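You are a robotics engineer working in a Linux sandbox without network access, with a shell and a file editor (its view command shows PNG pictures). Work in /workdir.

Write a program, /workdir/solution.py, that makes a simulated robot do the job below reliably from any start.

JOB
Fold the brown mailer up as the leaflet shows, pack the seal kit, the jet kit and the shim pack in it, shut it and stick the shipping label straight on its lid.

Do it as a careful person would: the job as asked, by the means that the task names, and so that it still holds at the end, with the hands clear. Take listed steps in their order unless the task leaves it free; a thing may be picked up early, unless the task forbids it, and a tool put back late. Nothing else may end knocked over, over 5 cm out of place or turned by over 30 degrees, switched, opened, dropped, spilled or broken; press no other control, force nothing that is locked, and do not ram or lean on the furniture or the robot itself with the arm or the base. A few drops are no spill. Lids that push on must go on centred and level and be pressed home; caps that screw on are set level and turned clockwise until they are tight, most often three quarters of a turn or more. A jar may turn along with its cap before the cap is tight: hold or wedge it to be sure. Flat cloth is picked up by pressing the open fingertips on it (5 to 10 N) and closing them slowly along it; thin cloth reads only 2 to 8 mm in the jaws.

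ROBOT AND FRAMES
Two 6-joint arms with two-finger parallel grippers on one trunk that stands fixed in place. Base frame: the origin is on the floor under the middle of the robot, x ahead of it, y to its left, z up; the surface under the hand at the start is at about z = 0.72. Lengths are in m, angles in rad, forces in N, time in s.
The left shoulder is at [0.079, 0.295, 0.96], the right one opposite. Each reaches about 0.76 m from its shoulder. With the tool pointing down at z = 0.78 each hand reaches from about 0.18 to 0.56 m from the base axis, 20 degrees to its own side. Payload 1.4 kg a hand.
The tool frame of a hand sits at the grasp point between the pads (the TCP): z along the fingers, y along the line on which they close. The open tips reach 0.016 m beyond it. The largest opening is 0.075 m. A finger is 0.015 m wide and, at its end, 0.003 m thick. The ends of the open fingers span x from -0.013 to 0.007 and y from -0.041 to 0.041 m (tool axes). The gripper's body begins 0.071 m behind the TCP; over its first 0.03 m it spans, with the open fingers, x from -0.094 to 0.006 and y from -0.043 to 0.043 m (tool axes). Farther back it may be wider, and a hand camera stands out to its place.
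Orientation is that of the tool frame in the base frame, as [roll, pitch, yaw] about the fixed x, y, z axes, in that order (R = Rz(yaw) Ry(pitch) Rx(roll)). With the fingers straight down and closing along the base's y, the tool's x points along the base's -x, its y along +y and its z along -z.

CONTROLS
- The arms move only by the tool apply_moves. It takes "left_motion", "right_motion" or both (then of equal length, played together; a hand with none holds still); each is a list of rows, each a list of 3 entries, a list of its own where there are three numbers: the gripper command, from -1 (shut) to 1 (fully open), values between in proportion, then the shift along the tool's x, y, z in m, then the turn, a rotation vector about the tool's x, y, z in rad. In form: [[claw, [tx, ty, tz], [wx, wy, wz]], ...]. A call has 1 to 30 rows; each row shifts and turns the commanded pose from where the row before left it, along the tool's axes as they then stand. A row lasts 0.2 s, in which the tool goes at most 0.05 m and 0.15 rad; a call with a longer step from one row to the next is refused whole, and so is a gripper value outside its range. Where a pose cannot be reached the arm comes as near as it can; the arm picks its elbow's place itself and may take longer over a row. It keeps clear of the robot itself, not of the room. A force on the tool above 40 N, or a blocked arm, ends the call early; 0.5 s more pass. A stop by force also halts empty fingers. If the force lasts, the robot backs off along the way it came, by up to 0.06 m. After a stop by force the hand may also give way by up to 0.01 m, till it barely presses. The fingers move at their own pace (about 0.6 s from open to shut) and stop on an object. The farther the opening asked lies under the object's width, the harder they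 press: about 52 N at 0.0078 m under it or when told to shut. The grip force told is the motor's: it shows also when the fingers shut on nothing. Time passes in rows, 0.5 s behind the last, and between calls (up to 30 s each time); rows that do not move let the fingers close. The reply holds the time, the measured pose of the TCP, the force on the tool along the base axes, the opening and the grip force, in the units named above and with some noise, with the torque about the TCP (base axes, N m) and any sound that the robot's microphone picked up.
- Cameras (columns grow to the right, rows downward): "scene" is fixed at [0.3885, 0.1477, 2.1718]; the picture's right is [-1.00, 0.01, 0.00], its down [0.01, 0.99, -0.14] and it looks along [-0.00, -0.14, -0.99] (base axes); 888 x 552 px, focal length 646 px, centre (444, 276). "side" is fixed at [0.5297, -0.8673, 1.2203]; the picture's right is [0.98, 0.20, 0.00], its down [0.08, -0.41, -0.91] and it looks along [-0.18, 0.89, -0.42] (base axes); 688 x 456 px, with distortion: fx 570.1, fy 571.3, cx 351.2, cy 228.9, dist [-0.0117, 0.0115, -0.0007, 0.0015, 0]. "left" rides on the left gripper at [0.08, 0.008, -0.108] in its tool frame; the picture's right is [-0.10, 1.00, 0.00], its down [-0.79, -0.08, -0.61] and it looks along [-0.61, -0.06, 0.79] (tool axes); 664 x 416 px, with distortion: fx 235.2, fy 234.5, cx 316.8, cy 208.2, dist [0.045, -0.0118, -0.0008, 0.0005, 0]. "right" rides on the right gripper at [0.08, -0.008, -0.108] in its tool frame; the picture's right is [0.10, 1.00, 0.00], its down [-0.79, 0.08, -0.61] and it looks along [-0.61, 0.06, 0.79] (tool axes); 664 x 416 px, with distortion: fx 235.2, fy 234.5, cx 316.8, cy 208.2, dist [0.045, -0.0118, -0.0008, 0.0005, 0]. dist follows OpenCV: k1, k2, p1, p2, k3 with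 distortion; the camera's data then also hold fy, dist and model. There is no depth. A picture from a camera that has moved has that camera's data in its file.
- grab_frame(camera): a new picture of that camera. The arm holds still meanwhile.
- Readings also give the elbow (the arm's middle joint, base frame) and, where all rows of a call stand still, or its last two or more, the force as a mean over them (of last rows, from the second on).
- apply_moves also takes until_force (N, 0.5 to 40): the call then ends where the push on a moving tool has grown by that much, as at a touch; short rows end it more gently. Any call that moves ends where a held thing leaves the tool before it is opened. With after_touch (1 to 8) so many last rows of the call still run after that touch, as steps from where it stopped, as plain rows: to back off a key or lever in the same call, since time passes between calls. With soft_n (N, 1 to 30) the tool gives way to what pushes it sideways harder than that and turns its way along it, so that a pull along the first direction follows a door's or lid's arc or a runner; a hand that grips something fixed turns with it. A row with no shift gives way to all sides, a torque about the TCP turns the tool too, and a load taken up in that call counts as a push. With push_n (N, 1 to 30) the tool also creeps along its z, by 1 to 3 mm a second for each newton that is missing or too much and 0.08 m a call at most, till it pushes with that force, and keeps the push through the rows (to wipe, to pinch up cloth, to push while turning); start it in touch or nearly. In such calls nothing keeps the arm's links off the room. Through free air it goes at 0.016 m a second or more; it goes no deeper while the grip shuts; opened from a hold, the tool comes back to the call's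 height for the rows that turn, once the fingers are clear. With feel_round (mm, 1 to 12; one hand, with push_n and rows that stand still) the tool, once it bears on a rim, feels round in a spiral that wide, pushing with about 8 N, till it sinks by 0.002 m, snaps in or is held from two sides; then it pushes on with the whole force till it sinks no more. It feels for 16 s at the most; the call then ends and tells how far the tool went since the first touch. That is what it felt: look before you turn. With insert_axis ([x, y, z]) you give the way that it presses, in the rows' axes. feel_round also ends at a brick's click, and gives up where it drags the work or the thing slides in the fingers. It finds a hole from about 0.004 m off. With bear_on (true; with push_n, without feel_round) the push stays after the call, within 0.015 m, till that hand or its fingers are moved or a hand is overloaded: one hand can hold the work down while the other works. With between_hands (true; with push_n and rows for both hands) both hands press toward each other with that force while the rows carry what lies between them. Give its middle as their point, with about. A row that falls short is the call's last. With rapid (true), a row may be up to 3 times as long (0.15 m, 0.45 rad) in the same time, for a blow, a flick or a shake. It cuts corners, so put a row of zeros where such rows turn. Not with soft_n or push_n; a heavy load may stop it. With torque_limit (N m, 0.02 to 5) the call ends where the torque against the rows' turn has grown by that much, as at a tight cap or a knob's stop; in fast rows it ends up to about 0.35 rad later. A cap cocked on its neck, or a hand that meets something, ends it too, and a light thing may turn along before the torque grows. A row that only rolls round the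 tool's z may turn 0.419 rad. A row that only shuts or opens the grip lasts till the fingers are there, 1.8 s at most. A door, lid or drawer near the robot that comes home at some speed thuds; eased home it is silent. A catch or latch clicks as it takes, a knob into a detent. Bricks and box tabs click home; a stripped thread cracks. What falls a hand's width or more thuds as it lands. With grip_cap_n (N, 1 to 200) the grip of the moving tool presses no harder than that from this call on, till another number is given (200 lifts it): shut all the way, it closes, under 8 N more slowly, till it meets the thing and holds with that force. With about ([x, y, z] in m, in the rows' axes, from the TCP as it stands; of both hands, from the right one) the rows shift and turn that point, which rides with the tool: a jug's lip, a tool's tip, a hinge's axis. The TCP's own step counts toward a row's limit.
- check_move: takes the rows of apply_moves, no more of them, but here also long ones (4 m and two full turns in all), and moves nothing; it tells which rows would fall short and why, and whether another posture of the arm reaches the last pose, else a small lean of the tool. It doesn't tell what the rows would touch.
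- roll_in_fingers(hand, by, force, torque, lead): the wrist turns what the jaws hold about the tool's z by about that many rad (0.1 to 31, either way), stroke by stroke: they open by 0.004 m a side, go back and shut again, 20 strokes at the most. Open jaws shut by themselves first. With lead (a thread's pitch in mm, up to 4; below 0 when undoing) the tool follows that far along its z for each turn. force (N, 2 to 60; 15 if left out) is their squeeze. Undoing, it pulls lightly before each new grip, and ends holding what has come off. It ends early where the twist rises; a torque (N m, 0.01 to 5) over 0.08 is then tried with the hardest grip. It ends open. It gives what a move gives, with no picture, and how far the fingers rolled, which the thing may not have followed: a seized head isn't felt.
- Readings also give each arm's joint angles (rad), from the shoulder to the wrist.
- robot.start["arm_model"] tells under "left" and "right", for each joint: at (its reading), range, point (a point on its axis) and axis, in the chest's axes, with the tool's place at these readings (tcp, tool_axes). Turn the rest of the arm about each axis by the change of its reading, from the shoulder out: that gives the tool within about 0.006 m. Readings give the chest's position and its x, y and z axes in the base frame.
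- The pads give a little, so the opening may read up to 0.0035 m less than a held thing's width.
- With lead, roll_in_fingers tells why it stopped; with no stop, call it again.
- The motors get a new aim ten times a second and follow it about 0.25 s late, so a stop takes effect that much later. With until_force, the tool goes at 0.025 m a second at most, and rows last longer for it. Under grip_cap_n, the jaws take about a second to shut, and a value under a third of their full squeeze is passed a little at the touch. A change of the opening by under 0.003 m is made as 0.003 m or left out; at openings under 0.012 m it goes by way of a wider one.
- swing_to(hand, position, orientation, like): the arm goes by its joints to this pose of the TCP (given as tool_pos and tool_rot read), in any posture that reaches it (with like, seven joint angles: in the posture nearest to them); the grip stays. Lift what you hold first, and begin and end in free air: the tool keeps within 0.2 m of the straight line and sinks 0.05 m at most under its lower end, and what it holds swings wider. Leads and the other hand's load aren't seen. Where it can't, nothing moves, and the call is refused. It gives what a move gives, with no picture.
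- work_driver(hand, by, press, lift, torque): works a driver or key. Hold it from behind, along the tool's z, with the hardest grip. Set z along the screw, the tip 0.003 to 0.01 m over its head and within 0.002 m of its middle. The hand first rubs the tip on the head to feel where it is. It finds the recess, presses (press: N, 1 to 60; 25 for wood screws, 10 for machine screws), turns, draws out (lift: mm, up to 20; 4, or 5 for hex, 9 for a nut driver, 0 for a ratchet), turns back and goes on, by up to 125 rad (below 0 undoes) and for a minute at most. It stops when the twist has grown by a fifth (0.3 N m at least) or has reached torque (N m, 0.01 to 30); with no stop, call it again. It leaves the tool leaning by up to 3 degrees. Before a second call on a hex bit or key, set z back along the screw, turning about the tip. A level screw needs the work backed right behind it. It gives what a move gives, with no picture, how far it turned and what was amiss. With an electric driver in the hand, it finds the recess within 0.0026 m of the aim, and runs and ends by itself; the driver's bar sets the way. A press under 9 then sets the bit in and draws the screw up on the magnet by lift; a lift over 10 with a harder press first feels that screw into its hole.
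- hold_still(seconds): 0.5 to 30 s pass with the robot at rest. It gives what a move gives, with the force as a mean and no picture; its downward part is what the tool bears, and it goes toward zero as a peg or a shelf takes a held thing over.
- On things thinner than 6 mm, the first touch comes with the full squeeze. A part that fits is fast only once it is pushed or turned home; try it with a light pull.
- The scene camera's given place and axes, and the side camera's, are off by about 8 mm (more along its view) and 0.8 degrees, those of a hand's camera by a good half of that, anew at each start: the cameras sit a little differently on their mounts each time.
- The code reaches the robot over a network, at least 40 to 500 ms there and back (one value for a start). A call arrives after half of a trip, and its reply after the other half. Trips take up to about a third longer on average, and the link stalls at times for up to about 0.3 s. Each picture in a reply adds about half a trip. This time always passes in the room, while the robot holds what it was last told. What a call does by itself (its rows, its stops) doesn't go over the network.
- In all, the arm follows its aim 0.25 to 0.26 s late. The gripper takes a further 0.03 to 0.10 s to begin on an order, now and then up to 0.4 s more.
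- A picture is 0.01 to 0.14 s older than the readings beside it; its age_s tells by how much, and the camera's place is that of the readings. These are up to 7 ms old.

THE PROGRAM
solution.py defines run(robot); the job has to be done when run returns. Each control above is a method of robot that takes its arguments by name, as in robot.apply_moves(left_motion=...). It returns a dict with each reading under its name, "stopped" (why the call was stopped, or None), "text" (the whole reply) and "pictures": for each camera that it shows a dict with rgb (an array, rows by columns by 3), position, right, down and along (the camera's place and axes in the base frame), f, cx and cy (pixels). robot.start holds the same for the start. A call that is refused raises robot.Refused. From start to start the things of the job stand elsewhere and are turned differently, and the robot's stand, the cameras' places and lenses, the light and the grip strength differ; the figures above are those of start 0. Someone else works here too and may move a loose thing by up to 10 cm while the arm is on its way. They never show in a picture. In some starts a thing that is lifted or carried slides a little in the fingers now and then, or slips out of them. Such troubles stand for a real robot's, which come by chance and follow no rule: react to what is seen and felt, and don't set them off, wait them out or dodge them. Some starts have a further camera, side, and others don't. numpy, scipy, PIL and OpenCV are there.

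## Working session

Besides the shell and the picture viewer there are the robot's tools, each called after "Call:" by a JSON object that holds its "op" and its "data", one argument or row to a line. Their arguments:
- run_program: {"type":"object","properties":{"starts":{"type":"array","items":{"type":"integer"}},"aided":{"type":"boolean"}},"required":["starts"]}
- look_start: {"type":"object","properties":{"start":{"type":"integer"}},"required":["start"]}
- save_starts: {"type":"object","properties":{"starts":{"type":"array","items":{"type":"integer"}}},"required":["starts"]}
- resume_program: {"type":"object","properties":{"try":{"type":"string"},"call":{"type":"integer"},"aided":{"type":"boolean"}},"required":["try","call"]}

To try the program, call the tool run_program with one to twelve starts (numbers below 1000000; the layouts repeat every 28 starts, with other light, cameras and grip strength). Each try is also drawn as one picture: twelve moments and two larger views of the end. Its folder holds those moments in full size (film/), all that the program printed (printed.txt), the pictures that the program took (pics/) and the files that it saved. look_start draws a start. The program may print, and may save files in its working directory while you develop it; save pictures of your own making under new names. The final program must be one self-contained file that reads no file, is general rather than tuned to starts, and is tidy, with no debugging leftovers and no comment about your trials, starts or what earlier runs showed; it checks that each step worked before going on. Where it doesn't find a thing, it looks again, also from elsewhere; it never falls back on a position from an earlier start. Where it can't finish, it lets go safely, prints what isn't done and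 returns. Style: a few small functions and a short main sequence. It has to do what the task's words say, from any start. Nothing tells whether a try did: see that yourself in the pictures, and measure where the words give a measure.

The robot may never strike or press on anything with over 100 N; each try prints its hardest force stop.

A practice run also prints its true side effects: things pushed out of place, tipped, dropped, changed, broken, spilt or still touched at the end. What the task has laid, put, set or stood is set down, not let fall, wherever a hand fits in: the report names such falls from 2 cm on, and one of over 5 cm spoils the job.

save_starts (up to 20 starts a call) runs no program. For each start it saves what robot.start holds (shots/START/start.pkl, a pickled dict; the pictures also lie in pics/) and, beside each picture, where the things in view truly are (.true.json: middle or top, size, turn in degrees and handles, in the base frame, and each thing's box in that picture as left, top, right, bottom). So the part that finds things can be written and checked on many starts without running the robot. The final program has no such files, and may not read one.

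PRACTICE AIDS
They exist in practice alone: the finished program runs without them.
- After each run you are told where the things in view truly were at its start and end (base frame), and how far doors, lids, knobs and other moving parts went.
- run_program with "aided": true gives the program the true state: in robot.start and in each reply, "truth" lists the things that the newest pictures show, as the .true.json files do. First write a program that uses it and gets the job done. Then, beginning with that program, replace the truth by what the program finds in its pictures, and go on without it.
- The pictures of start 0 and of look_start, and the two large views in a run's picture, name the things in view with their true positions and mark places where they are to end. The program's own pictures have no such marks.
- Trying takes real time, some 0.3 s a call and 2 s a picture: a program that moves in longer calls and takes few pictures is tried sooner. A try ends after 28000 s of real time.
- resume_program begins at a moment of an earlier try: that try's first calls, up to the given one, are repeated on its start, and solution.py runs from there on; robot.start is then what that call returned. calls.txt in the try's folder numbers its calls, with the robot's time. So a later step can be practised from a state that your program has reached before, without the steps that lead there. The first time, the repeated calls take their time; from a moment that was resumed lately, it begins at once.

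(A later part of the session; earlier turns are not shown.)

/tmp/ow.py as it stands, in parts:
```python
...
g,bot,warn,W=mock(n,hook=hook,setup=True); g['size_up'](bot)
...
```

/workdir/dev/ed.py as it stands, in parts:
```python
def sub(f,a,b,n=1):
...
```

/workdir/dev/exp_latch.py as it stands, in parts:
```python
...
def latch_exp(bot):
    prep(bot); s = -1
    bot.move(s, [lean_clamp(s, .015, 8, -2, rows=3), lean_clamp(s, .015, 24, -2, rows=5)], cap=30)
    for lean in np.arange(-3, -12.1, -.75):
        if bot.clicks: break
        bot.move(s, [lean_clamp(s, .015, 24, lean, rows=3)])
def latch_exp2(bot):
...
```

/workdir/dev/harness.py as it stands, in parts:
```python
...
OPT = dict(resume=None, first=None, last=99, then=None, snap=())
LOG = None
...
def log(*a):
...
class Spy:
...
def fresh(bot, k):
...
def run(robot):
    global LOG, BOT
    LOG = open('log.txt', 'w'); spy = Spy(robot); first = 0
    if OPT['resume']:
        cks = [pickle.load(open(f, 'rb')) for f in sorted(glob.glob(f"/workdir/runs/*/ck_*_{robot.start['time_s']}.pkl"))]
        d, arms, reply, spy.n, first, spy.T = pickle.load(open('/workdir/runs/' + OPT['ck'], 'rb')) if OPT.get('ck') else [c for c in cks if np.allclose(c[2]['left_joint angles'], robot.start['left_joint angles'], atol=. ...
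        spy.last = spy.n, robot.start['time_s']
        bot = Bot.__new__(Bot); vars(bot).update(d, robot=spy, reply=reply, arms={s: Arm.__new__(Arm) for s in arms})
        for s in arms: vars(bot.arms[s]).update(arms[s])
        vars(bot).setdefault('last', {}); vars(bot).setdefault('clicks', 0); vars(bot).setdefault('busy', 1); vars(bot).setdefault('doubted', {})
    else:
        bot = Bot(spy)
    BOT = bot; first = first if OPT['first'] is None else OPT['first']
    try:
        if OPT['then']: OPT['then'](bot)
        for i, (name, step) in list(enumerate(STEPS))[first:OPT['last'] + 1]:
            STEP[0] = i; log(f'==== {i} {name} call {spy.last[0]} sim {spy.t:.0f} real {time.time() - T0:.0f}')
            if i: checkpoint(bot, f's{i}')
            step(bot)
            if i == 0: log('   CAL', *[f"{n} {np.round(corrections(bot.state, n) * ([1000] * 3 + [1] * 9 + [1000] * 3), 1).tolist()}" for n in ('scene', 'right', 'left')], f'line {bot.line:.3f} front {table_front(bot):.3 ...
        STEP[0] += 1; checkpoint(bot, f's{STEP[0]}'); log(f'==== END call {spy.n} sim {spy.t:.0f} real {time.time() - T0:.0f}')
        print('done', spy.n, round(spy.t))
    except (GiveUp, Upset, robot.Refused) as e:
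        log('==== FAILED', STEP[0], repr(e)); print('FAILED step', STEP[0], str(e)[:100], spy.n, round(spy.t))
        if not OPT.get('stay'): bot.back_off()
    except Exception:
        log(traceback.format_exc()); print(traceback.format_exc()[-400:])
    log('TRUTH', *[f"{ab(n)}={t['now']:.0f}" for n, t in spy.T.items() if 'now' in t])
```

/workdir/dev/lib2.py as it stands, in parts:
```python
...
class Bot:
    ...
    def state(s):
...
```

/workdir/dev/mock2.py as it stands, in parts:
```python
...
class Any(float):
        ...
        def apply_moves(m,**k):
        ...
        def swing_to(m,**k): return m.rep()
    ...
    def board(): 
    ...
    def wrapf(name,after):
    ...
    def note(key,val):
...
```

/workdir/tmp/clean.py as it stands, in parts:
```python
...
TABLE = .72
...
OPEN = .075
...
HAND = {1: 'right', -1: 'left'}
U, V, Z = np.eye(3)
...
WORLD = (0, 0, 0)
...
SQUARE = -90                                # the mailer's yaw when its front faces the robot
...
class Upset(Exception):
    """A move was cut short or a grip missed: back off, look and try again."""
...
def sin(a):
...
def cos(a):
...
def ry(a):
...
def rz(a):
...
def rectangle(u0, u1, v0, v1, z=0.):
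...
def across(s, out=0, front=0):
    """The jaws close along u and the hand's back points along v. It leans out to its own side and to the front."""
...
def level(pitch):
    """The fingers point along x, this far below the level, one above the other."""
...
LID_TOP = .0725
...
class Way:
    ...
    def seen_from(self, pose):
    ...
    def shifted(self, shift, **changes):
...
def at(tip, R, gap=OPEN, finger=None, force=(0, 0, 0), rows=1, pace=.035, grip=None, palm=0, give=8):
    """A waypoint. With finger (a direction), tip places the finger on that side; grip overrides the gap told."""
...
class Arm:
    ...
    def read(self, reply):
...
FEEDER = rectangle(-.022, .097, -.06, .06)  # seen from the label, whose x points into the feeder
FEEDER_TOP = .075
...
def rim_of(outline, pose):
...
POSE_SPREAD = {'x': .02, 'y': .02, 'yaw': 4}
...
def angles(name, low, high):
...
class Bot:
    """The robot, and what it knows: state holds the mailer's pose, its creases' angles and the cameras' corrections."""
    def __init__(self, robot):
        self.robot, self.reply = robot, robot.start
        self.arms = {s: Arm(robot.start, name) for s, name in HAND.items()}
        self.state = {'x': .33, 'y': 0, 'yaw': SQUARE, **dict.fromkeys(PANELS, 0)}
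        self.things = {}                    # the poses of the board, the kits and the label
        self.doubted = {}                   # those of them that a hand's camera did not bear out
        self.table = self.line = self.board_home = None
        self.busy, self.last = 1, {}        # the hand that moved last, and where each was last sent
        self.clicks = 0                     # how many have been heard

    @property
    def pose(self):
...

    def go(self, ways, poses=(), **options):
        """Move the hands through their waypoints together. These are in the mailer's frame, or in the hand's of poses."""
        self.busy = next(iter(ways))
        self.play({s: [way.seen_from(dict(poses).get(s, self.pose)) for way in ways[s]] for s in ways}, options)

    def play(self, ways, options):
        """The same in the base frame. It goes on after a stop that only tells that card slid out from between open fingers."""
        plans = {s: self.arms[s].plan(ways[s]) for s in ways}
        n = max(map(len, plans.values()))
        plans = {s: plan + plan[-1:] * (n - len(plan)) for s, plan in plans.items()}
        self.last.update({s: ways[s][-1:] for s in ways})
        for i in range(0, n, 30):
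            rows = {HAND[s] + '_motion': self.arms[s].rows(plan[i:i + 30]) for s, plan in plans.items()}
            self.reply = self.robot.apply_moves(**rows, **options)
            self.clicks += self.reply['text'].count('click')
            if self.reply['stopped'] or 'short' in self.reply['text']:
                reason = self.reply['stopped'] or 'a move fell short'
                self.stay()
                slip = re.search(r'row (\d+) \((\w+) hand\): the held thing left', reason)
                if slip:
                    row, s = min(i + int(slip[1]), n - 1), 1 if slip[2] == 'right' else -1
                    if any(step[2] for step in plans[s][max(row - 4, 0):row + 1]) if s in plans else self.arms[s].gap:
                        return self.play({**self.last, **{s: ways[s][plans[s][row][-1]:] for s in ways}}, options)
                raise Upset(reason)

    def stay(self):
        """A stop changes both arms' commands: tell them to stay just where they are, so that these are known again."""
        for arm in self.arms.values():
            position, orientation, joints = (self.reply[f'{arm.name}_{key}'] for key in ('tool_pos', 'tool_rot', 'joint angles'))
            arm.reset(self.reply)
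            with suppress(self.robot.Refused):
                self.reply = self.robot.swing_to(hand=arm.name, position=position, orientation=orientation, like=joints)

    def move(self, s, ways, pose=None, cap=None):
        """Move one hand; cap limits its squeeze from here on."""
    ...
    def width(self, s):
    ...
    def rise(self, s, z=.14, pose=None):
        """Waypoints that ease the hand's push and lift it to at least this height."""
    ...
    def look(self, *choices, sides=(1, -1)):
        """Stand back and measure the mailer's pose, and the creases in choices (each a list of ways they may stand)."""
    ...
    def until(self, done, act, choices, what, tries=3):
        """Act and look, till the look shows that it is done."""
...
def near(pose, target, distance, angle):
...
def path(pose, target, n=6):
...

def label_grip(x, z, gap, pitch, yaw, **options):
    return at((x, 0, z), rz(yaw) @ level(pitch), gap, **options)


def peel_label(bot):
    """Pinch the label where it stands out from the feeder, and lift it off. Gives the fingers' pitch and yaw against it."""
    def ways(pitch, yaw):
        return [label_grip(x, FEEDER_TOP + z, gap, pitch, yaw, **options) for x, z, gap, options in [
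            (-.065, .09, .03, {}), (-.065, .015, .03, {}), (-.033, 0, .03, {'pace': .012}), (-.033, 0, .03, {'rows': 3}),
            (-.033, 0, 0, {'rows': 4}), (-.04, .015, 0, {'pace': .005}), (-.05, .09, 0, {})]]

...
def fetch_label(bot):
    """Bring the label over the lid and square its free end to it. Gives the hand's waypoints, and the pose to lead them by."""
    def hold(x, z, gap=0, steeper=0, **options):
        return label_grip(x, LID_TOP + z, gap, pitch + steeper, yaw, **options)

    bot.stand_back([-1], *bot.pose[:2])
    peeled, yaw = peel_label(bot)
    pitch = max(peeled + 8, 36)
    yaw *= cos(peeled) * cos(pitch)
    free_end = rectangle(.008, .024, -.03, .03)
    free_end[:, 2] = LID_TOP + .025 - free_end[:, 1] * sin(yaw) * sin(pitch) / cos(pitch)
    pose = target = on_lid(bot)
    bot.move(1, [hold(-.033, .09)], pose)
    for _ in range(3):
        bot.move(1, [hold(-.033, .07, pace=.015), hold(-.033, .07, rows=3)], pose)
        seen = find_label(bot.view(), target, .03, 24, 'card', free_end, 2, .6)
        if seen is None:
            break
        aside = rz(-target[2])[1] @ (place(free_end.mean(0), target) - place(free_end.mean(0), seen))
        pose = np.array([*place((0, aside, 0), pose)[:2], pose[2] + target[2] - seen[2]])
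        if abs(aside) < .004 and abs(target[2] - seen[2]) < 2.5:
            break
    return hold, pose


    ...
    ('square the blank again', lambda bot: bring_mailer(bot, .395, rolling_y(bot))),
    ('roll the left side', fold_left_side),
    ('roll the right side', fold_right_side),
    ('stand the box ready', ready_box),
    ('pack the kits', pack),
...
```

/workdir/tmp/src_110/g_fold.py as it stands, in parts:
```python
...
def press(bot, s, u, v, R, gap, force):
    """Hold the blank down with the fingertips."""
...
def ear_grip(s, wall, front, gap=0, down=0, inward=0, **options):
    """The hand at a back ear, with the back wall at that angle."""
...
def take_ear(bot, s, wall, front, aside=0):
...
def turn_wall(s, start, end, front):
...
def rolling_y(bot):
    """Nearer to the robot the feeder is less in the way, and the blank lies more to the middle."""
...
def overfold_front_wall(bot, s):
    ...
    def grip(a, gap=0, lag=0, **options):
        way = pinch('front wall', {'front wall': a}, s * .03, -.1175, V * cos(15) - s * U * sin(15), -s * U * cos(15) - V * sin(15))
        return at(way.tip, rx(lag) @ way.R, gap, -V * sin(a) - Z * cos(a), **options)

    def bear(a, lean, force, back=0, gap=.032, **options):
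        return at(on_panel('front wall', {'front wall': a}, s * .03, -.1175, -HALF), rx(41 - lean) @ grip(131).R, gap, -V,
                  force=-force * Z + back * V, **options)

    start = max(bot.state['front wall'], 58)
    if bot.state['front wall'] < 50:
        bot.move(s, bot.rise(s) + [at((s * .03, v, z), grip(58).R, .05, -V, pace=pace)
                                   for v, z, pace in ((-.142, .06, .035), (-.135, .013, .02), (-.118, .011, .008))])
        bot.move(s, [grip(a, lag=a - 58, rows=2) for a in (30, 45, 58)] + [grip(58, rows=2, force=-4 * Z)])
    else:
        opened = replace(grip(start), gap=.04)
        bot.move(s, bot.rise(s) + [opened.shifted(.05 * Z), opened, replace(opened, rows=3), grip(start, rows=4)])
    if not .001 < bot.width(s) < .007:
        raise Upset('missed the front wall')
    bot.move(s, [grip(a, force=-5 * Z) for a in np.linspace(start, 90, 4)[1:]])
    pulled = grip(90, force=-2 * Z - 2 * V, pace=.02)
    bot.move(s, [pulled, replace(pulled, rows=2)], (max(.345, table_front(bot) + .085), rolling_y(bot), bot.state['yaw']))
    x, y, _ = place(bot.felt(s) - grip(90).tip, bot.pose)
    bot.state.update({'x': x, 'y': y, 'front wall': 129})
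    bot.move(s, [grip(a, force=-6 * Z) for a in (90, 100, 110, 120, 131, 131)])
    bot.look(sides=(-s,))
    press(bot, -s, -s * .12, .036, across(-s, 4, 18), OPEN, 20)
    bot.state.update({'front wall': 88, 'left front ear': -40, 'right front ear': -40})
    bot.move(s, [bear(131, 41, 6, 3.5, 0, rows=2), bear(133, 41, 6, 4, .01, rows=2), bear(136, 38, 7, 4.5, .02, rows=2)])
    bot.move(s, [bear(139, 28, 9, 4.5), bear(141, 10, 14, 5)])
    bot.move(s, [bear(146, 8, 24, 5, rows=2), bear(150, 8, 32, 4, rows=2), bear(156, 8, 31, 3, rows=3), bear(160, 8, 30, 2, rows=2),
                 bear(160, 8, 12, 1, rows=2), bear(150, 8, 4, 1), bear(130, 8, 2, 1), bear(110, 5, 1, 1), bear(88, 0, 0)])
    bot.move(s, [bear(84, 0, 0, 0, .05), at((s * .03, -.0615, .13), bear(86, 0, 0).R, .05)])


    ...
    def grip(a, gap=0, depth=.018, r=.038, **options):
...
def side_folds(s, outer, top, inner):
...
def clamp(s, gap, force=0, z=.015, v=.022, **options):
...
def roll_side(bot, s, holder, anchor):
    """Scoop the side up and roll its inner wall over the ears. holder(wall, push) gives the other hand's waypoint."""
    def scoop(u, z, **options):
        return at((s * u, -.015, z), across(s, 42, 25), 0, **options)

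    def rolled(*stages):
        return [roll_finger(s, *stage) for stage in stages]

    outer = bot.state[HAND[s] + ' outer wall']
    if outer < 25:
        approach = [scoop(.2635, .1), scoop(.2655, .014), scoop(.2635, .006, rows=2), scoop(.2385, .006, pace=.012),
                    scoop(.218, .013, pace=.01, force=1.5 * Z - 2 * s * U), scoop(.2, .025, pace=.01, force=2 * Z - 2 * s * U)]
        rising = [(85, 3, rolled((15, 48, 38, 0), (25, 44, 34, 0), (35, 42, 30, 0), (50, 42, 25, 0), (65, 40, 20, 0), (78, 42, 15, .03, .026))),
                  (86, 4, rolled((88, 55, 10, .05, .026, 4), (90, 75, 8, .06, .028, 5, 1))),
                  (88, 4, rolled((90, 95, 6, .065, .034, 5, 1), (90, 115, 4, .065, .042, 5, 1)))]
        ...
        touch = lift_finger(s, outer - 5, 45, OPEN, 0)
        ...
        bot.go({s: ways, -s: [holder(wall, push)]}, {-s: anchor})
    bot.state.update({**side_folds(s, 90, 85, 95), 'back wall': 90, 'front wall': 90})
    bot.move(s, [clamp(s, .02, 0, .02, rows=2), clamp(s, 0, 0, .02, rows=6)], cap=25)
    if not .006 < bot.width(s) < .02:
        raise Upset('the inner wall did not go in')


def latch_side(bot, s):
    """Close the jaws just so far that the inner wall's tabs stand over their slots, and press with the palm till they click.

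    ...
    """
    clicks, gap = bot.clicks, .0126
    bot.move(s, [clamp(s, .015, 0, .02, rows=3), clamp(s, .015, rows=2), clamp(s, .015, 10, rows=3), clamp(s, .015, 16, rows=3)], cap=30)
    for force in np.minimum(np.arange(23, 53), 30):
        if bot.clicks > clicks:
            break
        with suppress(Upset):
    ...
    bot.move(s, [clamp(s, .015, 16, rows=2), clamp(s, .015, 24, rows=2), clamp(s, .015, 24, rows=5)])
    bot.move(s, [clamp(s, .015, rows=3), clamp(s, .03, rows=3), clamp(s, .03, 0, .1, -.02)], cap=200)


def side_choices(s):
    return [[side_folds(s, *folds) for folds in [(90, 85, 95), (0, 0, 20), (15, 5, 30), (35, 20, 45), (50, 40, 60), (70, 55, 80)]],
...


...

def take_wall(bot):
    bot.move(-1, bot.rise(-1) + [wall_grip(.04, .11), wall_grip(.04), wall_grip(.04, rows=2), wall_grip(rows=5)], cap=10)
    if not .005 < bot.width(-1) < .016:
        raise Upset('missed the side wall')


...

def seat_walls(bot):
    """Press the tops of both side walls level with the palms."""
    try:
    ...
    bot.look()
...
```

View /workdir/tmp/v.png

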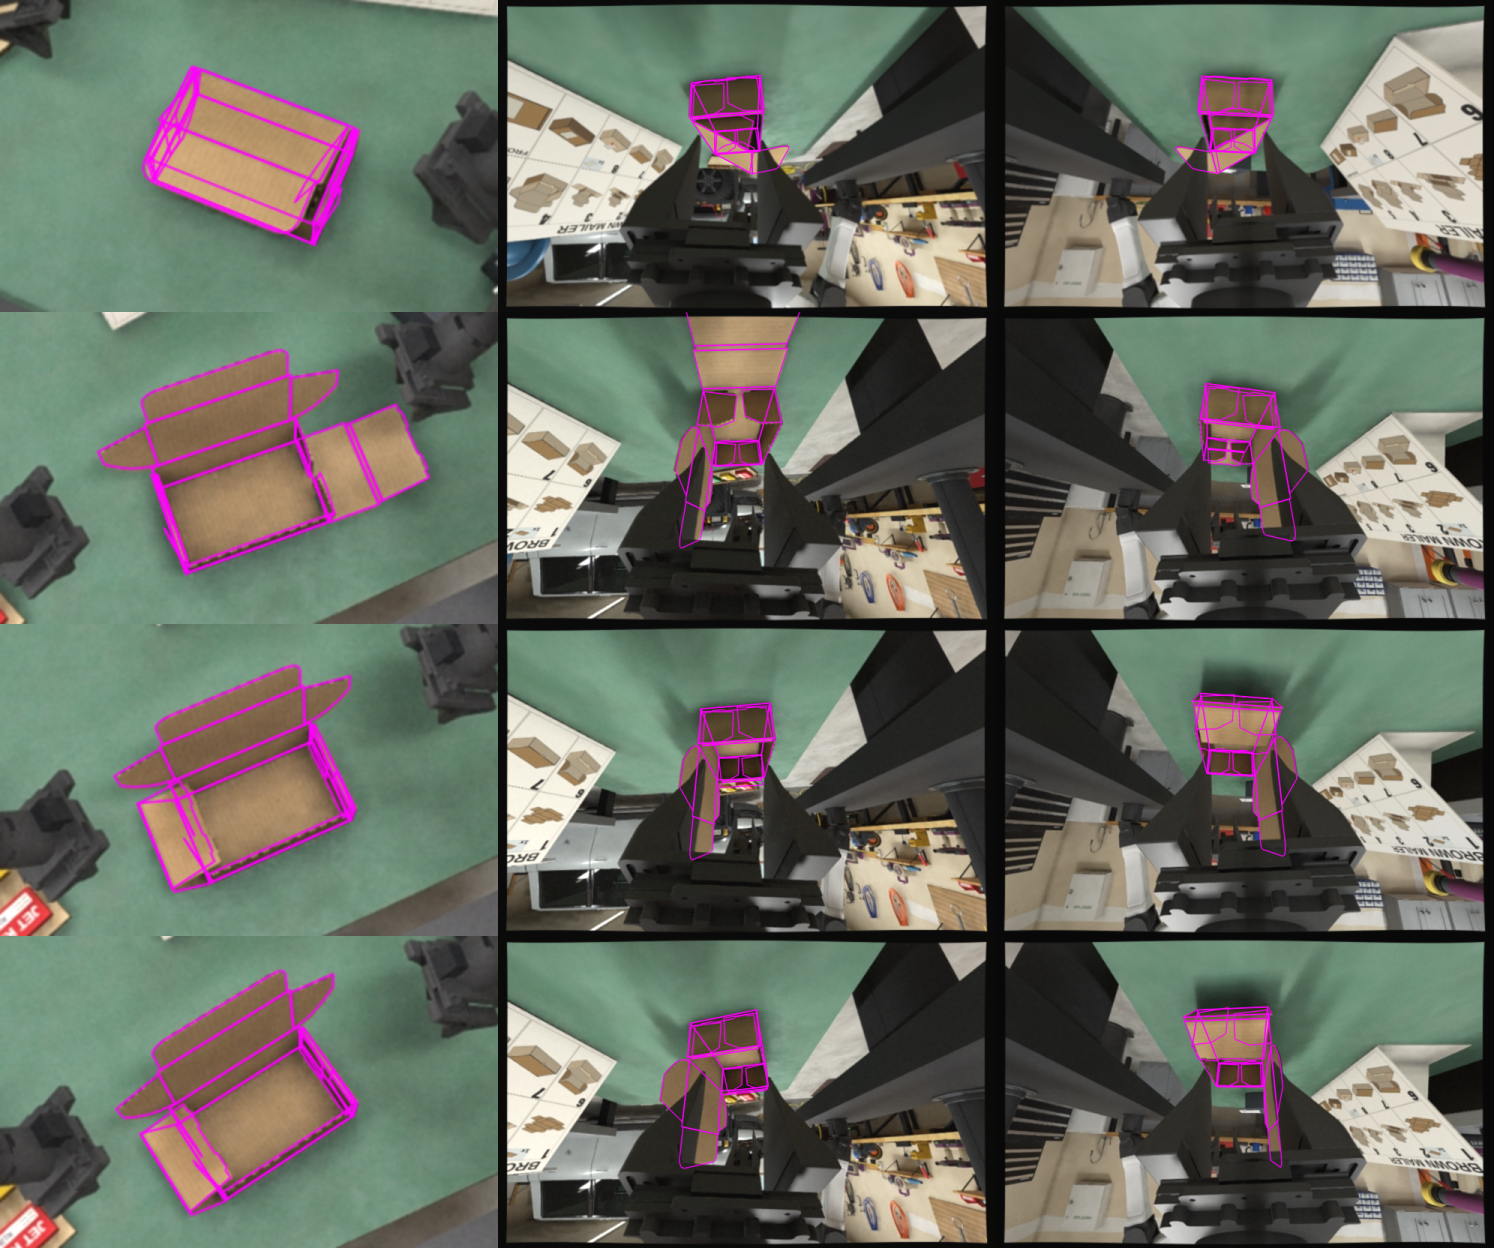

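```bash
cd /workdir/dev; cat > /tmp/x.py <<'EOF'
from ed import sub
# front wall
sub('g', "press(bot, -s, -s * .12, .036, across(-s, 4, 18), OPEN, 20)", "press(bot, -s, -s * .122, .036, across(-s, 0, 18), OPEN, 20)")
sub('g', "s * .03, -.1175", "s * .035, -.1175", 2)
sub('g', "at((s * .03, v, z), grip(58).R", "at((s * .035, v, z), grip(58).R")
sub('g', "at((s * .03, -.0615, .13)", "at((s * .035, -.0615, .13)")
# clicks
sub('e', "        self.clicks = 0                     # how many have been heard\n",
 "        self.clicks = 0                     # how many have been heard\n        self.latched = set()                # the sides whose tabs have clicked\n")
sub('e', """            self.reply = self.robot.apply_moves(**rows, **options)
            self.clicks += self.reply['text'].count('click')
""", """            self.note(self.robot.apply_moves(**rows, **options))
""")
sub('e', "                self.reply = self.robot.swing_to(hand=arm.name, position=position, orientation=orientation, like=joints)\n",
 "                self.note(self.robot.swing_to(hand=arm.name, position=position, orientation=orientation, like=joints))\n")
sub('e', "    def go(self, ways, poses=(), **options):", """    def note(self, reply):
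        self.reply = reply
        self.clicks += reply['text'].count('click')

    def go(self, ways, poses=(), **options):""")
sub('g', """    bot.state.update({**side_folds(s, 90, 85, 95), 'back wall': 90, 'front wall': 90})
""", """    bot.state.update({**side_folds(s, 90, 85, 95), 'back wall': 90, 'front wall': 90})
    bot.clicks = 0
""")
sub('e', "# how many have been heard", "# heard since the side was rolled")
sub('g', "    clicks, gap = bot.clicks, .0126\n", "    gap = .0126\n")
sub('g', "        if bot.clicks > clicks:\n", "        if bot.clicks:\n")
sub('g', """clamp(s, .03, 0, .1, -.02)], cap=200)
""", """clamp(s, .03, 0, .1, -.02)], cap=200)
    if bot.clicks:
        bot.latched.add(s)
""")
s = open('/workdir/src/g_fold.py').read()
a, b = s.index('def side_choices(s):'), s.index('def seat_walls(bot):')
s = s[:a] + '''def fold_first_side(bot):
    """The right hand holds the back wall up by its right ear while the left hand rolls the left side."""
    anchor, start = bot.pose, bot.state['back wall']
    take_ear(bot, 1, start, start - 41)
    bot.move(1, turn_wall(1, start, 82, start - 41))
    bot.state['back wall'] = 83
    bot.look(angles('back wall', 70, 95), sides=(-1,))
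    roll_side(bot, -1, lambda wall, push: ear_grip(1, wall, wall - 38, down=4, inward=push, rows=3), anchor)
    latch_side(bot, -1)
    bot.move(1, [ear_grip(1, 89, 51, .03, rows=3), ear_grip(1, 89, 51, .03).shifted((0, -.03, .08))], anchor)


def wall_grip(s, gap=0, z=.035, **options):
    return at((s * .101, .005, z), across(s, -3, 32), gap, **options)


def take_wall(bot, s):
    bot.move(s, bot.rise(s) + [wall_grip(s, .04, .11), wall_grip(s, .04), wall_grip(s, .04, rows=2), wall_grip(s, rows=5)], cap=10)
    if not .005 < bot.width(s) < .016:
        raise Upset('missed the side wall')


def carry_box(bot, s, target):
    """Slide the box, which that hand holds by its side wall."""
    poses = path(bot.pose, target, 3)
    if not near(poses[0], target, .008, 2):
        ways = [wall_grip(s, force=-1.5 * Z, pace=.012, rows=2).seen_from(pose) for pose in [*poses, poses[-1]]]
        bot.state.update(zip(POSE_SPREAD, poses[-1]))
        bot.move(s, [way.shifted(-TABLE * Z) for way in ways], WORLD)


def leave_wall(bot, s, pose=None):
    bot.move(s, [wall_grip(s, rows=2), wall_grip(s, .04, rows=3), wall_grip(s, .04, .11)], pose, cap=200)


def fold_second_side(bot, s):
    """The other hand holds the finished side while this one rolls its own, clear of the feeder and the board."""
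    hold = partial(wall_grip, -s)
    x, y = rim_of(FEEDER, bot.things['label'])
    line = max(bot.line, (y + np.interp(x, [.43, .46, .5, .7], [.44, .38, .38, .18])).max()) if s > 0 else rolling_y(bot)
    take_wall(bot, -s)
    carry_box(bot, -s, np.array([.395, line, SQUARE]))
    anchor = bot.pose
    bot.move(-s, [hold(force=-8 * Z)])
    bot.look(sides=(s,))
    roll_side(bot, s, lambda wall, push: hold(force=-8 * Z + .6 * push * s * U, rows=3), anchor)
    nearer = V * s * min(0, -s * bot.state['y'])        # an arm that is stretched out cannot press hard
    bot.move(-s, [hold(force=-2 * Z)], anchor)
    bot.state['y'], anchor = bot.state['y'] + nearer[1], anchor + nearer
    bot.go({side: [way, replace(way, rows=3)] for side, way in
            ((s, clamp(s, 0, 0, .02, pace=.012)), (-s, hold(force=-2 * Z, pace=.012)))}, {-s: anchor})
    bot.move(-s, [hold(force=-8 * Z)], anchor)
    latch_side(bot, s)
    leave_wall(bot, -s, anchor)


def fold_sides(bot):
    """A side is done when it stands and its tabs have clicked."""
    def progress(s):
        return (bot.state[HAND[s] + ' outer wall'] > 80 and bot.state['back wall'] > 75) * (1 + (s in bot.latched))

    def act():
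        if any(map(progress, HAND)):
            fold_second_side(bot, min(HAND, key=progress))
        else:
            fold_first_side(bot)

    stages = [(90, 85, 95), (0, 0, 20), (15, 5, 30), (35, 20, 45), (50, 40, 60), (70, 55, 80)]
    choices = [[side_folds(s, *folds) for folds in stages] for s in HAND] + [angles('back wall', 30, 95)]
    bot.until(lambda: min(map(progress, HAND)) == 2, act, choices, 'the sides do not lock', 7)


''' + s[b:]
open('/workdir/src/g_fold.py', 'w').write(s)
sub('g', """        take_wall(bot)
        carry_box(bot, target)
        leave_wall(bot)
""", """        take_wall(bot, -1)
        carry_box(bot, -1, target)
        leave_wall(bot, -1)
""")
sub('h', """    ('roll the left side', fold_left_side),
    ('roll the right side', fold_right_side),
""", """    ('roll the sides', fold_sides),
""")
# label
sub('h', '''def label_grip(x, z, gap, pitch, yaw, **options):
    return at((x, 0, z), rz(yaw) @ level(pitch), gap, **options)


''', '')
sub('h', "return [label_grip(x, FEEDER_TOP + z, gap, pitch, yaw, **options) for x, z, gap, options in [",
 "return [at((x, 0, FEEDER_TOP + z), rz(yaw) @ level(pitch), gap, **options) for x, z, gap, options in [")
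sub('h', "        return label_grip(x, LID_TOP + z, gap, pitch + steeper, yaw, **options)\n",
 "        return at((x, 0, LID_TOP + z), level(pitch + steeper) @ ry(-skew), gap, **options)\n")
sub('h', """    pitch = max(peeled + 8, 36)
    yaw *= cos(peeled) * cos(pitch)
    free_end = rectangle(.008, .024, -.03, .03)
    free_end[:, 2] = LID_TOP + .025 - free_end[:, 1] * sin(yaw) * sin(pitch) / cos(pitch)
""", """    pitch, skew = max(peeled + 8, 36), yaw * cos(peeled)     # the label lies this askew between the jaws
    free_end = rectangle(.008, .024, -.03, .03, LID_TOP + .025)
""")
EOF
PYTHONPATH=. python /tmp/x.py; cd ..; dev/build; cat dev/mock2.py | sed -n 55,130p | cut -c1-240
```

```text
    __lt__=lambda s,o:True
    __gt__=lambda s,o:o<.0065
    def __sub__(s,o): return 0
    def __add__(s,o): return .02
LINES=[f'{os.path.basename(f)[0]}{i+1}' for f in sorted(glob.glob('/workdir/src/*.py')) for i,_ in enumerate(open(f))]
def mock(n,card=False,show=None,hook=None,setup=False):
    g={'__name__':'sol'}; exec(compile(''.join(open(f).read() for f in sorted(glob.glob('/workdir/src/*.py'))),'sol','exec'),g)
    st=util.start(n); T=util.truth(n); rz,place=g['rz'],g['place']; warn=collections.OrderedDict(); cur=['']
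    lab=T['shipping label']; W={'board':util.board(n),'label':np.array([*lab['centre'][:2],(lab['yaw']+180)%180-90])}
    rel={k:np.array([*(rz(-W['board'][2])@(np.array([*T[k]['centre'][:2],0])-[*W['board'][:2],0]))[:2],T[k]['yaw']-W['board'][2]]) for k in g['KITS']}
    packed={}
    class Robot:
        class Refused(Exception): pass
        start=st; t=0; n=0; pics=0
        def rep(m):
            r=dict(st,stopped=None,text='')
            for a in bot.arms.values(): r[a.name+'_joint angles']=np.insert(a.q,2,0)
            return r
        def apply_moves(m,**k):
            m.t+=.2*len(k.get('left_motion') or k.get('right_motion'))+.8; m.n+=1
            for h in('left','right'):
                for row in k.get(h+'_motion') or []: assert np.linalg.norm(row[1])<=.05 and np.linalg.norm(row[2])<=.15 and -1<=row[0]<=1,row
            return m.rep()
        def swing_to(m,**k): return m.rep()
        def check_move(m,**k): m.n+=1; return m.rep()
        def grab_frame(m,camera): m.t+=.4; m.pics+=1; return st
        def hold_still(m,seconds): m.t+=seconds; return m.rep()
    robot=Robot(); Bot=g['Bot']; bot=Bot(robot); realview=bot.view(); V=g['View']
    Bot.width=lambda b,s:Any(b.arms[s].gap)
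    def view(b,s=None): robot.grab_frame(''); return realview
    Bot.view=view
    m=T['brown mailer']; pose0=np.array([*m['centre'][:2],m['yaw']])
    g['search']=lambda *a,**k:(pose0,1); g['mount_shift']=lambda v:np.zeros(3); g['fit']=lambda v,state,*a:(state,[99]); g['track']=lambda v,state,*a:state
    def board(): 
        if 'board' in bot.things: W['board']=bot.things['board']
        return W['board']
    g['find_board']=g['board_under_kits']=lambda *a:board()
    def kitpose(k):
        if k in packed: return np.array([*place((packed[k],0,0),bot.pose)[:2],bot.pose[2]+90])
        return np.array([*place((*rel[k][:2],0),board())[:2],(rel[k][2]+board()[2]+90)%180-90])
    g['find_kit']=lambda v,k,*a:kitpose(k)
    g['find_label']=lambda v,near,span,swing,ground=None,*a:W['label'] if ground is None else np.array(near)
    def wrapf(name,after):
        f=g[name]
        def h(*a,**k):
            r=f(*a,**k); after(*a,**k); return r
        g[name]=h
    wrapf('stow_kit',lambda b,kit,d:packed.update({kit:g['SLOTS'][kit]}))
    def pushed(b,s,hinge,out,*a):
        d=rz(b.state['yaw'])@out*-.008; b.state['x']+=d[0]; b.state['y']+=d[1]
    wrapf('straddle',pushed)
    def note(key,val):
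        k=(cur[0],key); warn[k]=min(warn.get(k,(999,)),val)
    def where():
        fs=[f for f in traceback.extract_stack() if f.filename=='sol' and f.name not in('go','play','move','run','until','<lambda>','<listcomp>','<genexpr>')]
        return f'{fs[-1].name}:{LINES[fs[-1].lineno-1]}' if fs else '-'
    def watch(plans):
        n=max(map(len,plans.values())); wh=where(); gaps={s:a.gap for s,a in bot.arms.items()}
        o,M=g['frame'](bot.pose); F=g['panel_frames'](bot.state)
        obst={'feeder':(W['label'],(-.022,.097),(-.06,.06),.075),'board':(board(),(-.12,.12),(-.065,.065),.028)}
        for i in range(n):
            row={s:plans[s][min(i,len(plans[s])-1)] if s in plans else (a.q,a.told,a.gap) for s,a in bot.arms.items()}
            c={s:caps(a,row[s][1],gaps[s]) for s,a in bot.arms.items()}; D=segd(c[1],c[-1])
            if D.min()<.012: note((wh,'arms'),(round(D.min()*1000),f'{i}/{n}',*map(int,np.unravel_index(D.argmin(),D.shape))))
            for s in plans:
                if i>=len(plans[s]): continue
                D=slab(c[s])
                if D.min()<.034: note((wh,'slab'),(round(D.min()*1000),s,f'{i}/{n}',int(D.argmin())))
                if i%2 and i<len(plans[s])-1: continue
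                C=cloud(bot.arms[s],row[s][0],max(row[s][2],.003))
                for k,P in C.items():
                    mg=.033*(k=='wrist')
                    for name,(p,xs,ys,top) in obst.items():
                        if name=='board' and k in('tip','fing') and wh.split(':')[0] in('slide_board','fetch_kit','stow_kit'): continue
                        Q=(P-[*p[:2],.72])@rz(p[2]); d=np.linalg.norm(np.maximum(np.maximum([xs[0],ys[0],0]-Q,Q-[xs[1],ys[1],top]),0),axis=1).min()-mg
                        if d<.008 and not(name=='feeder' and k=='tip' and 'peel' in wh): note((wh,name),(round(d*1000),s,k,f'{i}/{n}'))
```

```bash
cd /workdir; python - <<'EOF'
s=open('dev/mock2.py').read()
s=s.replace("r=dict(st,stopped=None,text='')","r=dict(st,stopped=None,text='click'*m.loud)").replace("start=st; t=0; n=0; pics=0","start=st; t=0; n=0; pics=0; loud=0")
s=s.replace("    wrapf('straddle',pushed)\n","    wrapf('straddle',pushed)\n    wrapf('fold_first_side',lambda b:setattr(robot,'loud',1)); V.shows=lambda *a:True\n    _pl=g['peel_label']\n    def pl(b):\n        r=_pl(b)\n        if r[1]: print('  17 grip',r)\n        return r\n    g['peel_label']=pl\n")
open('dev/mock2.py','w').write(s)
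EOF
dev/mockall | head -60 | cut -c1-200; python /tmp/ow.py | grep g18[12] | cut -c40-100 | sort -k2,2n | head -2;  python /tmp/ow.py 1 | grep g18[12] | grep -o "arms.*" | sort -k2,2n | head -2
```

```text
0:   !! step 9 roll the sides: GiveUp('the sides do not lock') 
1:   !! step 9 roll the sides: GiveUp('the sides do not lock') 
2:   !! step 9 roll the sides: GiveUp('the sides do not lock') 
3:   !! step 9 roll the sides: GiveUp('the sides do not lock') 
4:   !! step 9 roll the sides: GiveUp('the sides do not lock') 
5:   !! step 9 roll the sides: GiveUp('the sides do not lock') 
6:   !! step 9 roll the sides: GiveUp('the sides do not lock') 
7:   !! step 9 roll the sides: GiveUp('the sides do not lock') 
8:   !! step 9 roll the sides: GiveUp('the sides do not lock') 
9:   !! step 9 roll the sides: GiveUp('the sides do not lock') 
10:   !! step 9 roll the sides: GiveUp('the sides do not lock') 
11:   !! step 9 roll the sides: GiveUp('the sides do not lock') 
12:   !! step 9 roll the sides: GiveUp('the sides do not lock') 
13:   !! step 9 roll the sides: GiveUp('the sides do not lock') 
14:   !! step 9 roll the sides: GiveUp('the sides do not lock') 
15:   !! step 9 roll the sides: GiveUp('the sides do not lock') 
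16:   !! step 9 roll the sides: GiveUp('the sides do not lock') 
17:   !! step 9 roll the sides: GiveUp('the sides do not lock') 
18:   !! step 9 roll the sides: GiveUp('the sides do not lock') 
19:   !! step 9 roll the sides: GiveUp('the sides do not lock') 
20:   !! step 9 roll the sides: GiveUp('the sides do not lock') 
21:   !! step 9 roll the sides: GiveUp('the sides do not lock') 
22:   !! step 9 roll the sides: GiveUp('the sides do not lock') 
23:   !! step 9 roll the sides: GiveUp('the sides do not lock') 
24:   !! step 9 roll the sides: GiveUp('the sides do not lock') 
25:   !! step 9 roll the sides: GiveUp('the sides do not lock') 
26:   !! step 9 roll the sides: GiveUp('the sides do not lock') 
27:   !! step 9 roll the sides: GiveUp('the sides do not lock') 
 0:t=1760 1:t=1735 2:t=1717 3:t=1755 4:t=1718 5:t=1744 6:t=1755 7:t=1757 8:t=1744 9:t=1746 10:t=1736 11:t=1718 12:t=1702 13:t=1765 14:t=1714 15:t=1756 16:t=1746 17:t=1761 18:t=1701 19:t=1744 20:t=1718
23:   2 drag:f188 slab 33 -1 10/12 7
25:   6 overfold_front_wall:g163 slab 34 -1 10/14 8
2:   9 roll_side:g270 board 6 -1 body 16/26
10:   9 roll_side:g270 board 5 -1 fing 16/26
13:   9 roll_side:g270 board 6 -1 body 16/26
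16:   9 roll_side:g270 board 4 -1 fing 16/26
23:   9 roll_side:g270 board 3 -1 fing 16/26
27:   9 roll_side:g270 board 8 -1 fing 16/26
8 -0.93] arms 7 9 8 fore-other 7 9 slab 171 8 self 70 6
7 -0.83] arms 35 9 12 fore-other 35 9 slab 133 8 self 70 6
arms 8 8 9 fore-other 8 8 slab 181 9 self 67 6
arms 8 8 9 fore-other 8 8 slab 182 9 self 67 6
```

```bash
cd /workdir; sed -n 140,185p dev/mock2.py | cut -c1-220; grep -n "loud" dev/mock2.py | cut -c1-150
```

```text
                        Q=(P-o)@M
                        for name,(R,t) in F.items():
                            if k=='tip' and abs(R[2,2])>.99: continue
                            d=pdist(Q,R,t,g['PANELS'][name][3]).min()-mg
                            if d<.003: note((wh,ab(name)),(round(d*1000),s,k,f'{i}/{n}'))
    go=Bot.go
    def go2(b,ways,poses=(),**k):
        try: plans={s:b.arms[s].plan([w.seen_from(dict(poses).get(s,b.pose)) for w in ways[s]]) for s in ways}
        except g['Upset'] as e:
            raise g['GiveUp'](f'{e} at {where()} pose {b.pose.round(3)}')
        watch(plans)
        if hook: hook(b,plans,where(),g)
        for s,p in plans.items():
            b.arms[s].rows(p)
        n=max(map(len,plans.values())); robot.t+=.2*n+.8*((n+29)//30); robot.n+=(n+29)//30; b.reply=robot.rep()
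    Bot.go=go2
    can=Bot.can
    def can2(b,s,ways,pose):
        a=b.arms[s]
        try: plan=a.plan([w.seen_from(pose) for w in ways])
        except g['Upset']: return False
        other=caps(b.arms[-s],b.arms[-s].told,b.arms[-s].gap)
        for r in plan:
            c=caps(a,r[1],a.gap)
            if slab(c).min()<.03 or segd(c,other).min()<0: return False
        return True
    Bot.can=can2
    if setup: return g,bot,warn,W
    out=[]; times=[]
    for i,(name,step) in enumerate(g['STEPS']):
        cur[0]=i
        try: step(bot)
        except Exception as e:
            out.append(f'  !! step {i} {name}: {e!r} '+('' if isinstance(e,g['GiveUp']) else traceback.format_exc()[-600:])); break
        times.append(round(robot.t))
        if show: print(i,name,round(robot.t),robot.n,bot.pose.round(3))
    print(f'start {n}: t={robot.t:.0f} calls={robot.n} pics={robot.pics} line={bot.line:.3f} front={g["table_front"](bot):.2f}')
    for (i,(wh,what)),v in warn.items(): print(f'  {i} {wh} {what}',*v)
    print(*out,sep='\n',end='\n'*bool(out)); sys.stdout.flush()

def scan(expr,folds,xs,ys,n=24,card=False,yaw=-90,pre='',obst=False):
    g,bot,warn,W=mock(n,card,setup=True); g['size_up'](bot); g['bot']=bot; g['util']=util
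    if not obst: W['label']=np.array([2.,2,0]); bot.things['board']=np.array([2.,2,0])
    import copy; arms=copy.deepcopy(bot.arms); st=dict(bot.state)
    for y in ys:
        for x in xs:
44:def cloud(arm,q,w):
68:        start=st; t=0; n=0; pics=0; loud=0
70:            r=dict(st,stopped=None,text='click'*m.loud)
106:    wrapf('fold_first_side',lambda b:setattr(robot,'loud',1)); V.shows=lambda *a:True
131:                C=cloud(bot.arms[s],row[s][0],max(row[s][2],.003))
```

```bash
cd /workdir; sed -i 's/b.reply=robot.rep()$/b.note(robot.rep())/' dev/mock2.py; dev/mockall | head -60 | cut -c1-200
```

```text
 0:t=1053 1:t=1042 2:t=1050 3:t=1051 4:t=1048 5:t=1047 6:t=1055 7:t=1056 8:t=1053 9:t=1060 10:t=1051 11:t=1037 12:t=1049 13:t=1056 14:t=1046 15:t=1056 16:t=1068 17:t=1052 18:t=1030 19:t=1052 20:t=1052
23:   2 drag:f188 slab 33 -1 10/12 7
25:   6 overfold_front_wall:g163 slab 34 -1 10/14 8
2:   9 roll_side:g270 board 6 -1 body 16/26
10:   9 roll_side:g270 board 5 -1 fing 16/26
13:   9 roll_side:g270 board 6 -1 body 16/26
16:   9 roll_side:g270 board 4 -1 fing 16/26
23:   9 roll_side:g270 board 3 -1 fing 16/26
27:   9 roll_side:g270 board 8 -1 fing 16/26
23:   16 lay_label:h254 arms 4 30/31 5 8
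23:   16 lay_label:h257 arms 4 0/11 5 8
23:   16 lay_label:h258 arms 7 2/6 12 12
8:   16 peel_label:h212 slab 33 1 19/37 9
19:   16 peel_label:h212 slab 31 1 19/37 9
7:   17 grip (32, -10)
11:   17 grip (25, -10)
18:   17 grip (25, -10)
22:   17 grip (40, -30)
25:   17 grip (25, -10)
```

```bash
cd /workdir; python - <<'EOF'
s=open('dev/harness.py').read()
s=s.replace("    LOG = open('log.txt', 'w'); spy = Spy(robot); first = 0\n","    LOG = open('log.txt', 'w'); spy = Spy(robot); first = 0\n    for t, o in OPT.get('cases', {}).items():\n        if abs(t - robot.start['time_s']) < .3: OPT.update(o)\n")
s=s.replace("vars(bot).setdefault('doubted', {})\n","vars(bot).setdefault('doubted', {}); vars(bot).setdefault('latched', set())\n        if OPT.get('call'): spy.n = OPT['call']; spy.T = {}; bot.reply = robot.start; bot.stay()\n")
open('dev/harness.py','w').write(s)
EOF
dev/lg 111_start112 6 6 | grep -n "ck \|LOOK" | cut -c1-100; grep "^16[0-9] " runs/111_start112/calls.txt | tr '\n' ' '; grep "^424 " runs/111_start107/calls.txt
cat > tmp/opt.py <<'EOF'
def caseA(bot):
    bot.state.update({'x': .395, 'y': -.003, 'yaw': -90}); bot.latched = {1}
    stages = [(90, 85, 95), (0, 0, 20), (15, 5, 30), (35, 20, 45), (50, 40, 60), (70, 55, 80)]
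    bot.look(*[[side_folds(s, *folds) for folds in stages] for s in HAND], angles('back wall', 30, 95))
def caseB(bot):
    bot.state.update({'x': .419, 'y': .002, 'yaw': -91.6, 'lid': 20, 'tuck': 53})
    bot.look(angles('lid', 0, 50), angles('tuck', 30, 70))
    log('T', *[fresh(bot, k) for k, t in bot.robot.T.items() if 'now' in t])
    _u = Bot.until
    Bot.until = lambda b, d, a, c, w, tries=3: _u(b, d, a, c, w, 1)
OPT.update(resume=True, cases={
    841.1: dict(ck='111_start104/ck_s11_673.8.pkl', call=343, then=caseA, first=9, last=10),
    838.0: dict(ck='111_start112/ck_s16_877.0.pkl', call=392, then=caseB, first=15, last=15),
    947: dict(first=16, last=16)})
EOF
```

```text
8:   LOOK#12 pic55 410,22/-90.7 moved 8,-1/-0.8 err -13,8/0.3 F 11>15(14?) rfe 0>-1(0) lfe 0>-0(0)
15:   LOOK#13 pic58 417,21/-91.6 moved 7,-1/-0.8 err -13,7/0.4 F 26>28(27?) rfe -1>-0(0) lfe -0>1(0)
21:   LOOK#14 pic61 431,24/-91.1 moved -11,-1/-1.1 err -13,8/0.9
27:   LOOK#15 pic63 352,11/-92.3 moved 11,-6/-1.2 err -14,4/0.7
33:   LOOK#16 pic66 357,14/-93.4 moved 5,2/-1.1 err -13,7/0.6 F 88>84(84?) rfe -40>-5(-6) lfe -40>-6
160 320.8 s grab_frame 161 320.9 s grab_frame 162 326.6 s apply_moves 163 329.6 s apply_moves 164 330.8 s apply_moves 165 332.0 s apply_moves 166 333.1 s apply_moves 167 337.8 s apply_moves 168 337.8 s grab_frame 169 337.9 s grab_frame 424 946.9 s apply_moves
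```

```bash
cd /workdir; sed -i 's/    947: dict(first=16, last=16)})/    946.9: dict(first=16, last=16),\n    337.8: dict(first=6, last=7)})/' tmp/opt.py; dev/build "$(cat tmp/opt.py)"; ls runs/111_start112/ck_c_337*
```

```text
runs/111_start112/ck_c_337.8.pkl
```

Call:
{"op": "resume_program", "data": {
  "try": "runs/110_start112",
  "call": 392,
  "aided": true
}}

```text
start 112: the program ran to its end; ended at 885 s after 29 calls; force stops 0; side effects: post board was pushed out of place; picture: runs/112_start112/film.png
truly, at the start (base frame, m): brown mailer middle [0.291, -0.089, 0.721], turned -71.0 degrees; seal kit middle [0.451, 0.237, 0.74], turned 26.0 degrees; brown mailer inside top [0.295, -0.088, 0.723], turned -71.0 degrees; jet kit middle [0.381, 0.382, 0.74], turned 26.0 degrees; shim pack middle [0.416, 0.31, 0.74], turned 26.0 degrees; shipping label middle [0.422, -0.358, 0.795], turned -113.0 degrees; brown mailer back wall middle [0.384, -0.058, 0.721], turned to -0.0 degrees (shut 90.0, open 0.0); brown mailer front wall middle [0.2, -0.12, 0.721], turned to 0.0 degrees (shut 90.0, open 0.0); brown mailer right outer wall middle [0.336, -0.221, 0.721], turned to 0.0 degrees (shut 90.0, open 0.0); brown mailer right back ear middle [0.423, -0.179, 0.721], turned to 0.0 degrees (shut 90.0, open 0.0); brown mailer left outer wall middle [0.247, 0.043, 0.721], turned to 0.0 degrees (shut 90.0, open 0.0); brown mailer left back ear middle [0.341, 0.063, 0.721], turned to 0.0 degrees (shut 90.0, open 0.0); brown mailer right front ear middle [0.242, -0.241, 0.721], turned to -0.0 degrees (shut 90.0, open 0.0); brown mailer right wall top middle [0.349, -0.257, 0.721], turned to 0.0 degrees (shut 90.0, open 0.0); brown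 mailer lid middle [0.474, -0.027, 0.721], turned to -0.0 degrees (shut 90.0, open 0.0); brown mailer left front ear middle [0.16, 0.001, 0.721], turned to -0.0 degrees (shut 90.0, open 0.0)
truly, at the end (base frame, m): brown mailer middle [0.448, -0.007, 0.721], turned -88.0 degrees; seal kit middle [0.446, -0.064, 0.731], turned 2.0 degrees; brown mailer inside top [0.452, -0.007, 0.723], turned -88.0 degrees; jet kit middle [0.439, 0.051, 0.731], turned 2.0 degrees; shim pack middle [0.439, -0.007, 0.731], turned 1.0 degrees; shipping label middle [0.422, -0.358, 0.795], turned -113.0 degrees; label feeder middle [0.457, -0.373, 0.757], turned -113.0 degrees; brown mailer right lid wing middle [0.446, -0.098, 0.804], turned to 92.7 degrees (shut 90.0, open 0.0); brown mailer right wall top middle [0.451, -0.108, 0.792], turned to 93.7 degrees (shut 90.0, open 0.0); brown mailer left lid wing middle [0.44, 0.084, 0.804], turned to 91.2 degrees (shut 90.0, open 0.0); brown mailer left wall top middle [0.445, 0.093, 0.792], turned to 93.3 degrees (shut 90.0, open 0.0); brown mailer right outer wall middle [0.451, -0.111, 0.757], turned to 89.6 degrees (shut 90.0, open 0.0); brown mailer right front ear middle [0.418, -0.108, 0.755], turned to 89.6 degrees (shut 90.0, open 0.0); brown mailer left outer wall middle [0.445, 0.096, 0.757], turned to 89.6 degrees (shut 90.0, open 0.0); brown mailer right inner wall middle [0.451, -0.104, 0.757], turned to 85.7 degrees (shut 90.0, open 0.0); brown mailer left inner wall middle [0.445, 0.089, 0.757], turned to 86.1 degrees (shut 90.0, open 0.0)
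truly, parts that move: brown mailer back wall turns from 90 (shut) to 0 (open) degrees: -0 at the start, -0 to 92.2 on the way, 91.1 at the end; brown mailer front wall turns from 90 (shut) to 0 (open) degrees: 0 at the start, 0 to 140 on the way, 91 at the end; brown mailer right outer wall turns from 90 (shut) to 0 (open) degrees: 0 at the start, -8.7 to 90.4 on the way, 89.6 at the end; brown mailer right back ear turns from 90 (shut) to 0 (open) degrees: 0 at the start, 0 to 172 on the way, 89.6 at the end; brown mailer left outer wall turns from 90 (shut) to 0 (open) degrees: 0 at the start, -0.1 to 90.6 on the way, 89.6 at the end; brown mailer left back ear turns from 90 (shut) to 0 (open) degrees: 0 at the start, 0 to 172 on the way, 89.6 at the end; brown mailer right front ear turns from 90 (shut) to 0 (open) degrees: -0 at the start, -6.7 to 163.9 on the way, 89.6 at the end; brown mailer right wall top turns from 90 (shut) to 0 (open) degrees: 0 at the start, -0.2 to 93.8 on the way, 93.7 at the end
FAILED step 15 the lid does not stay shut 417 876
```

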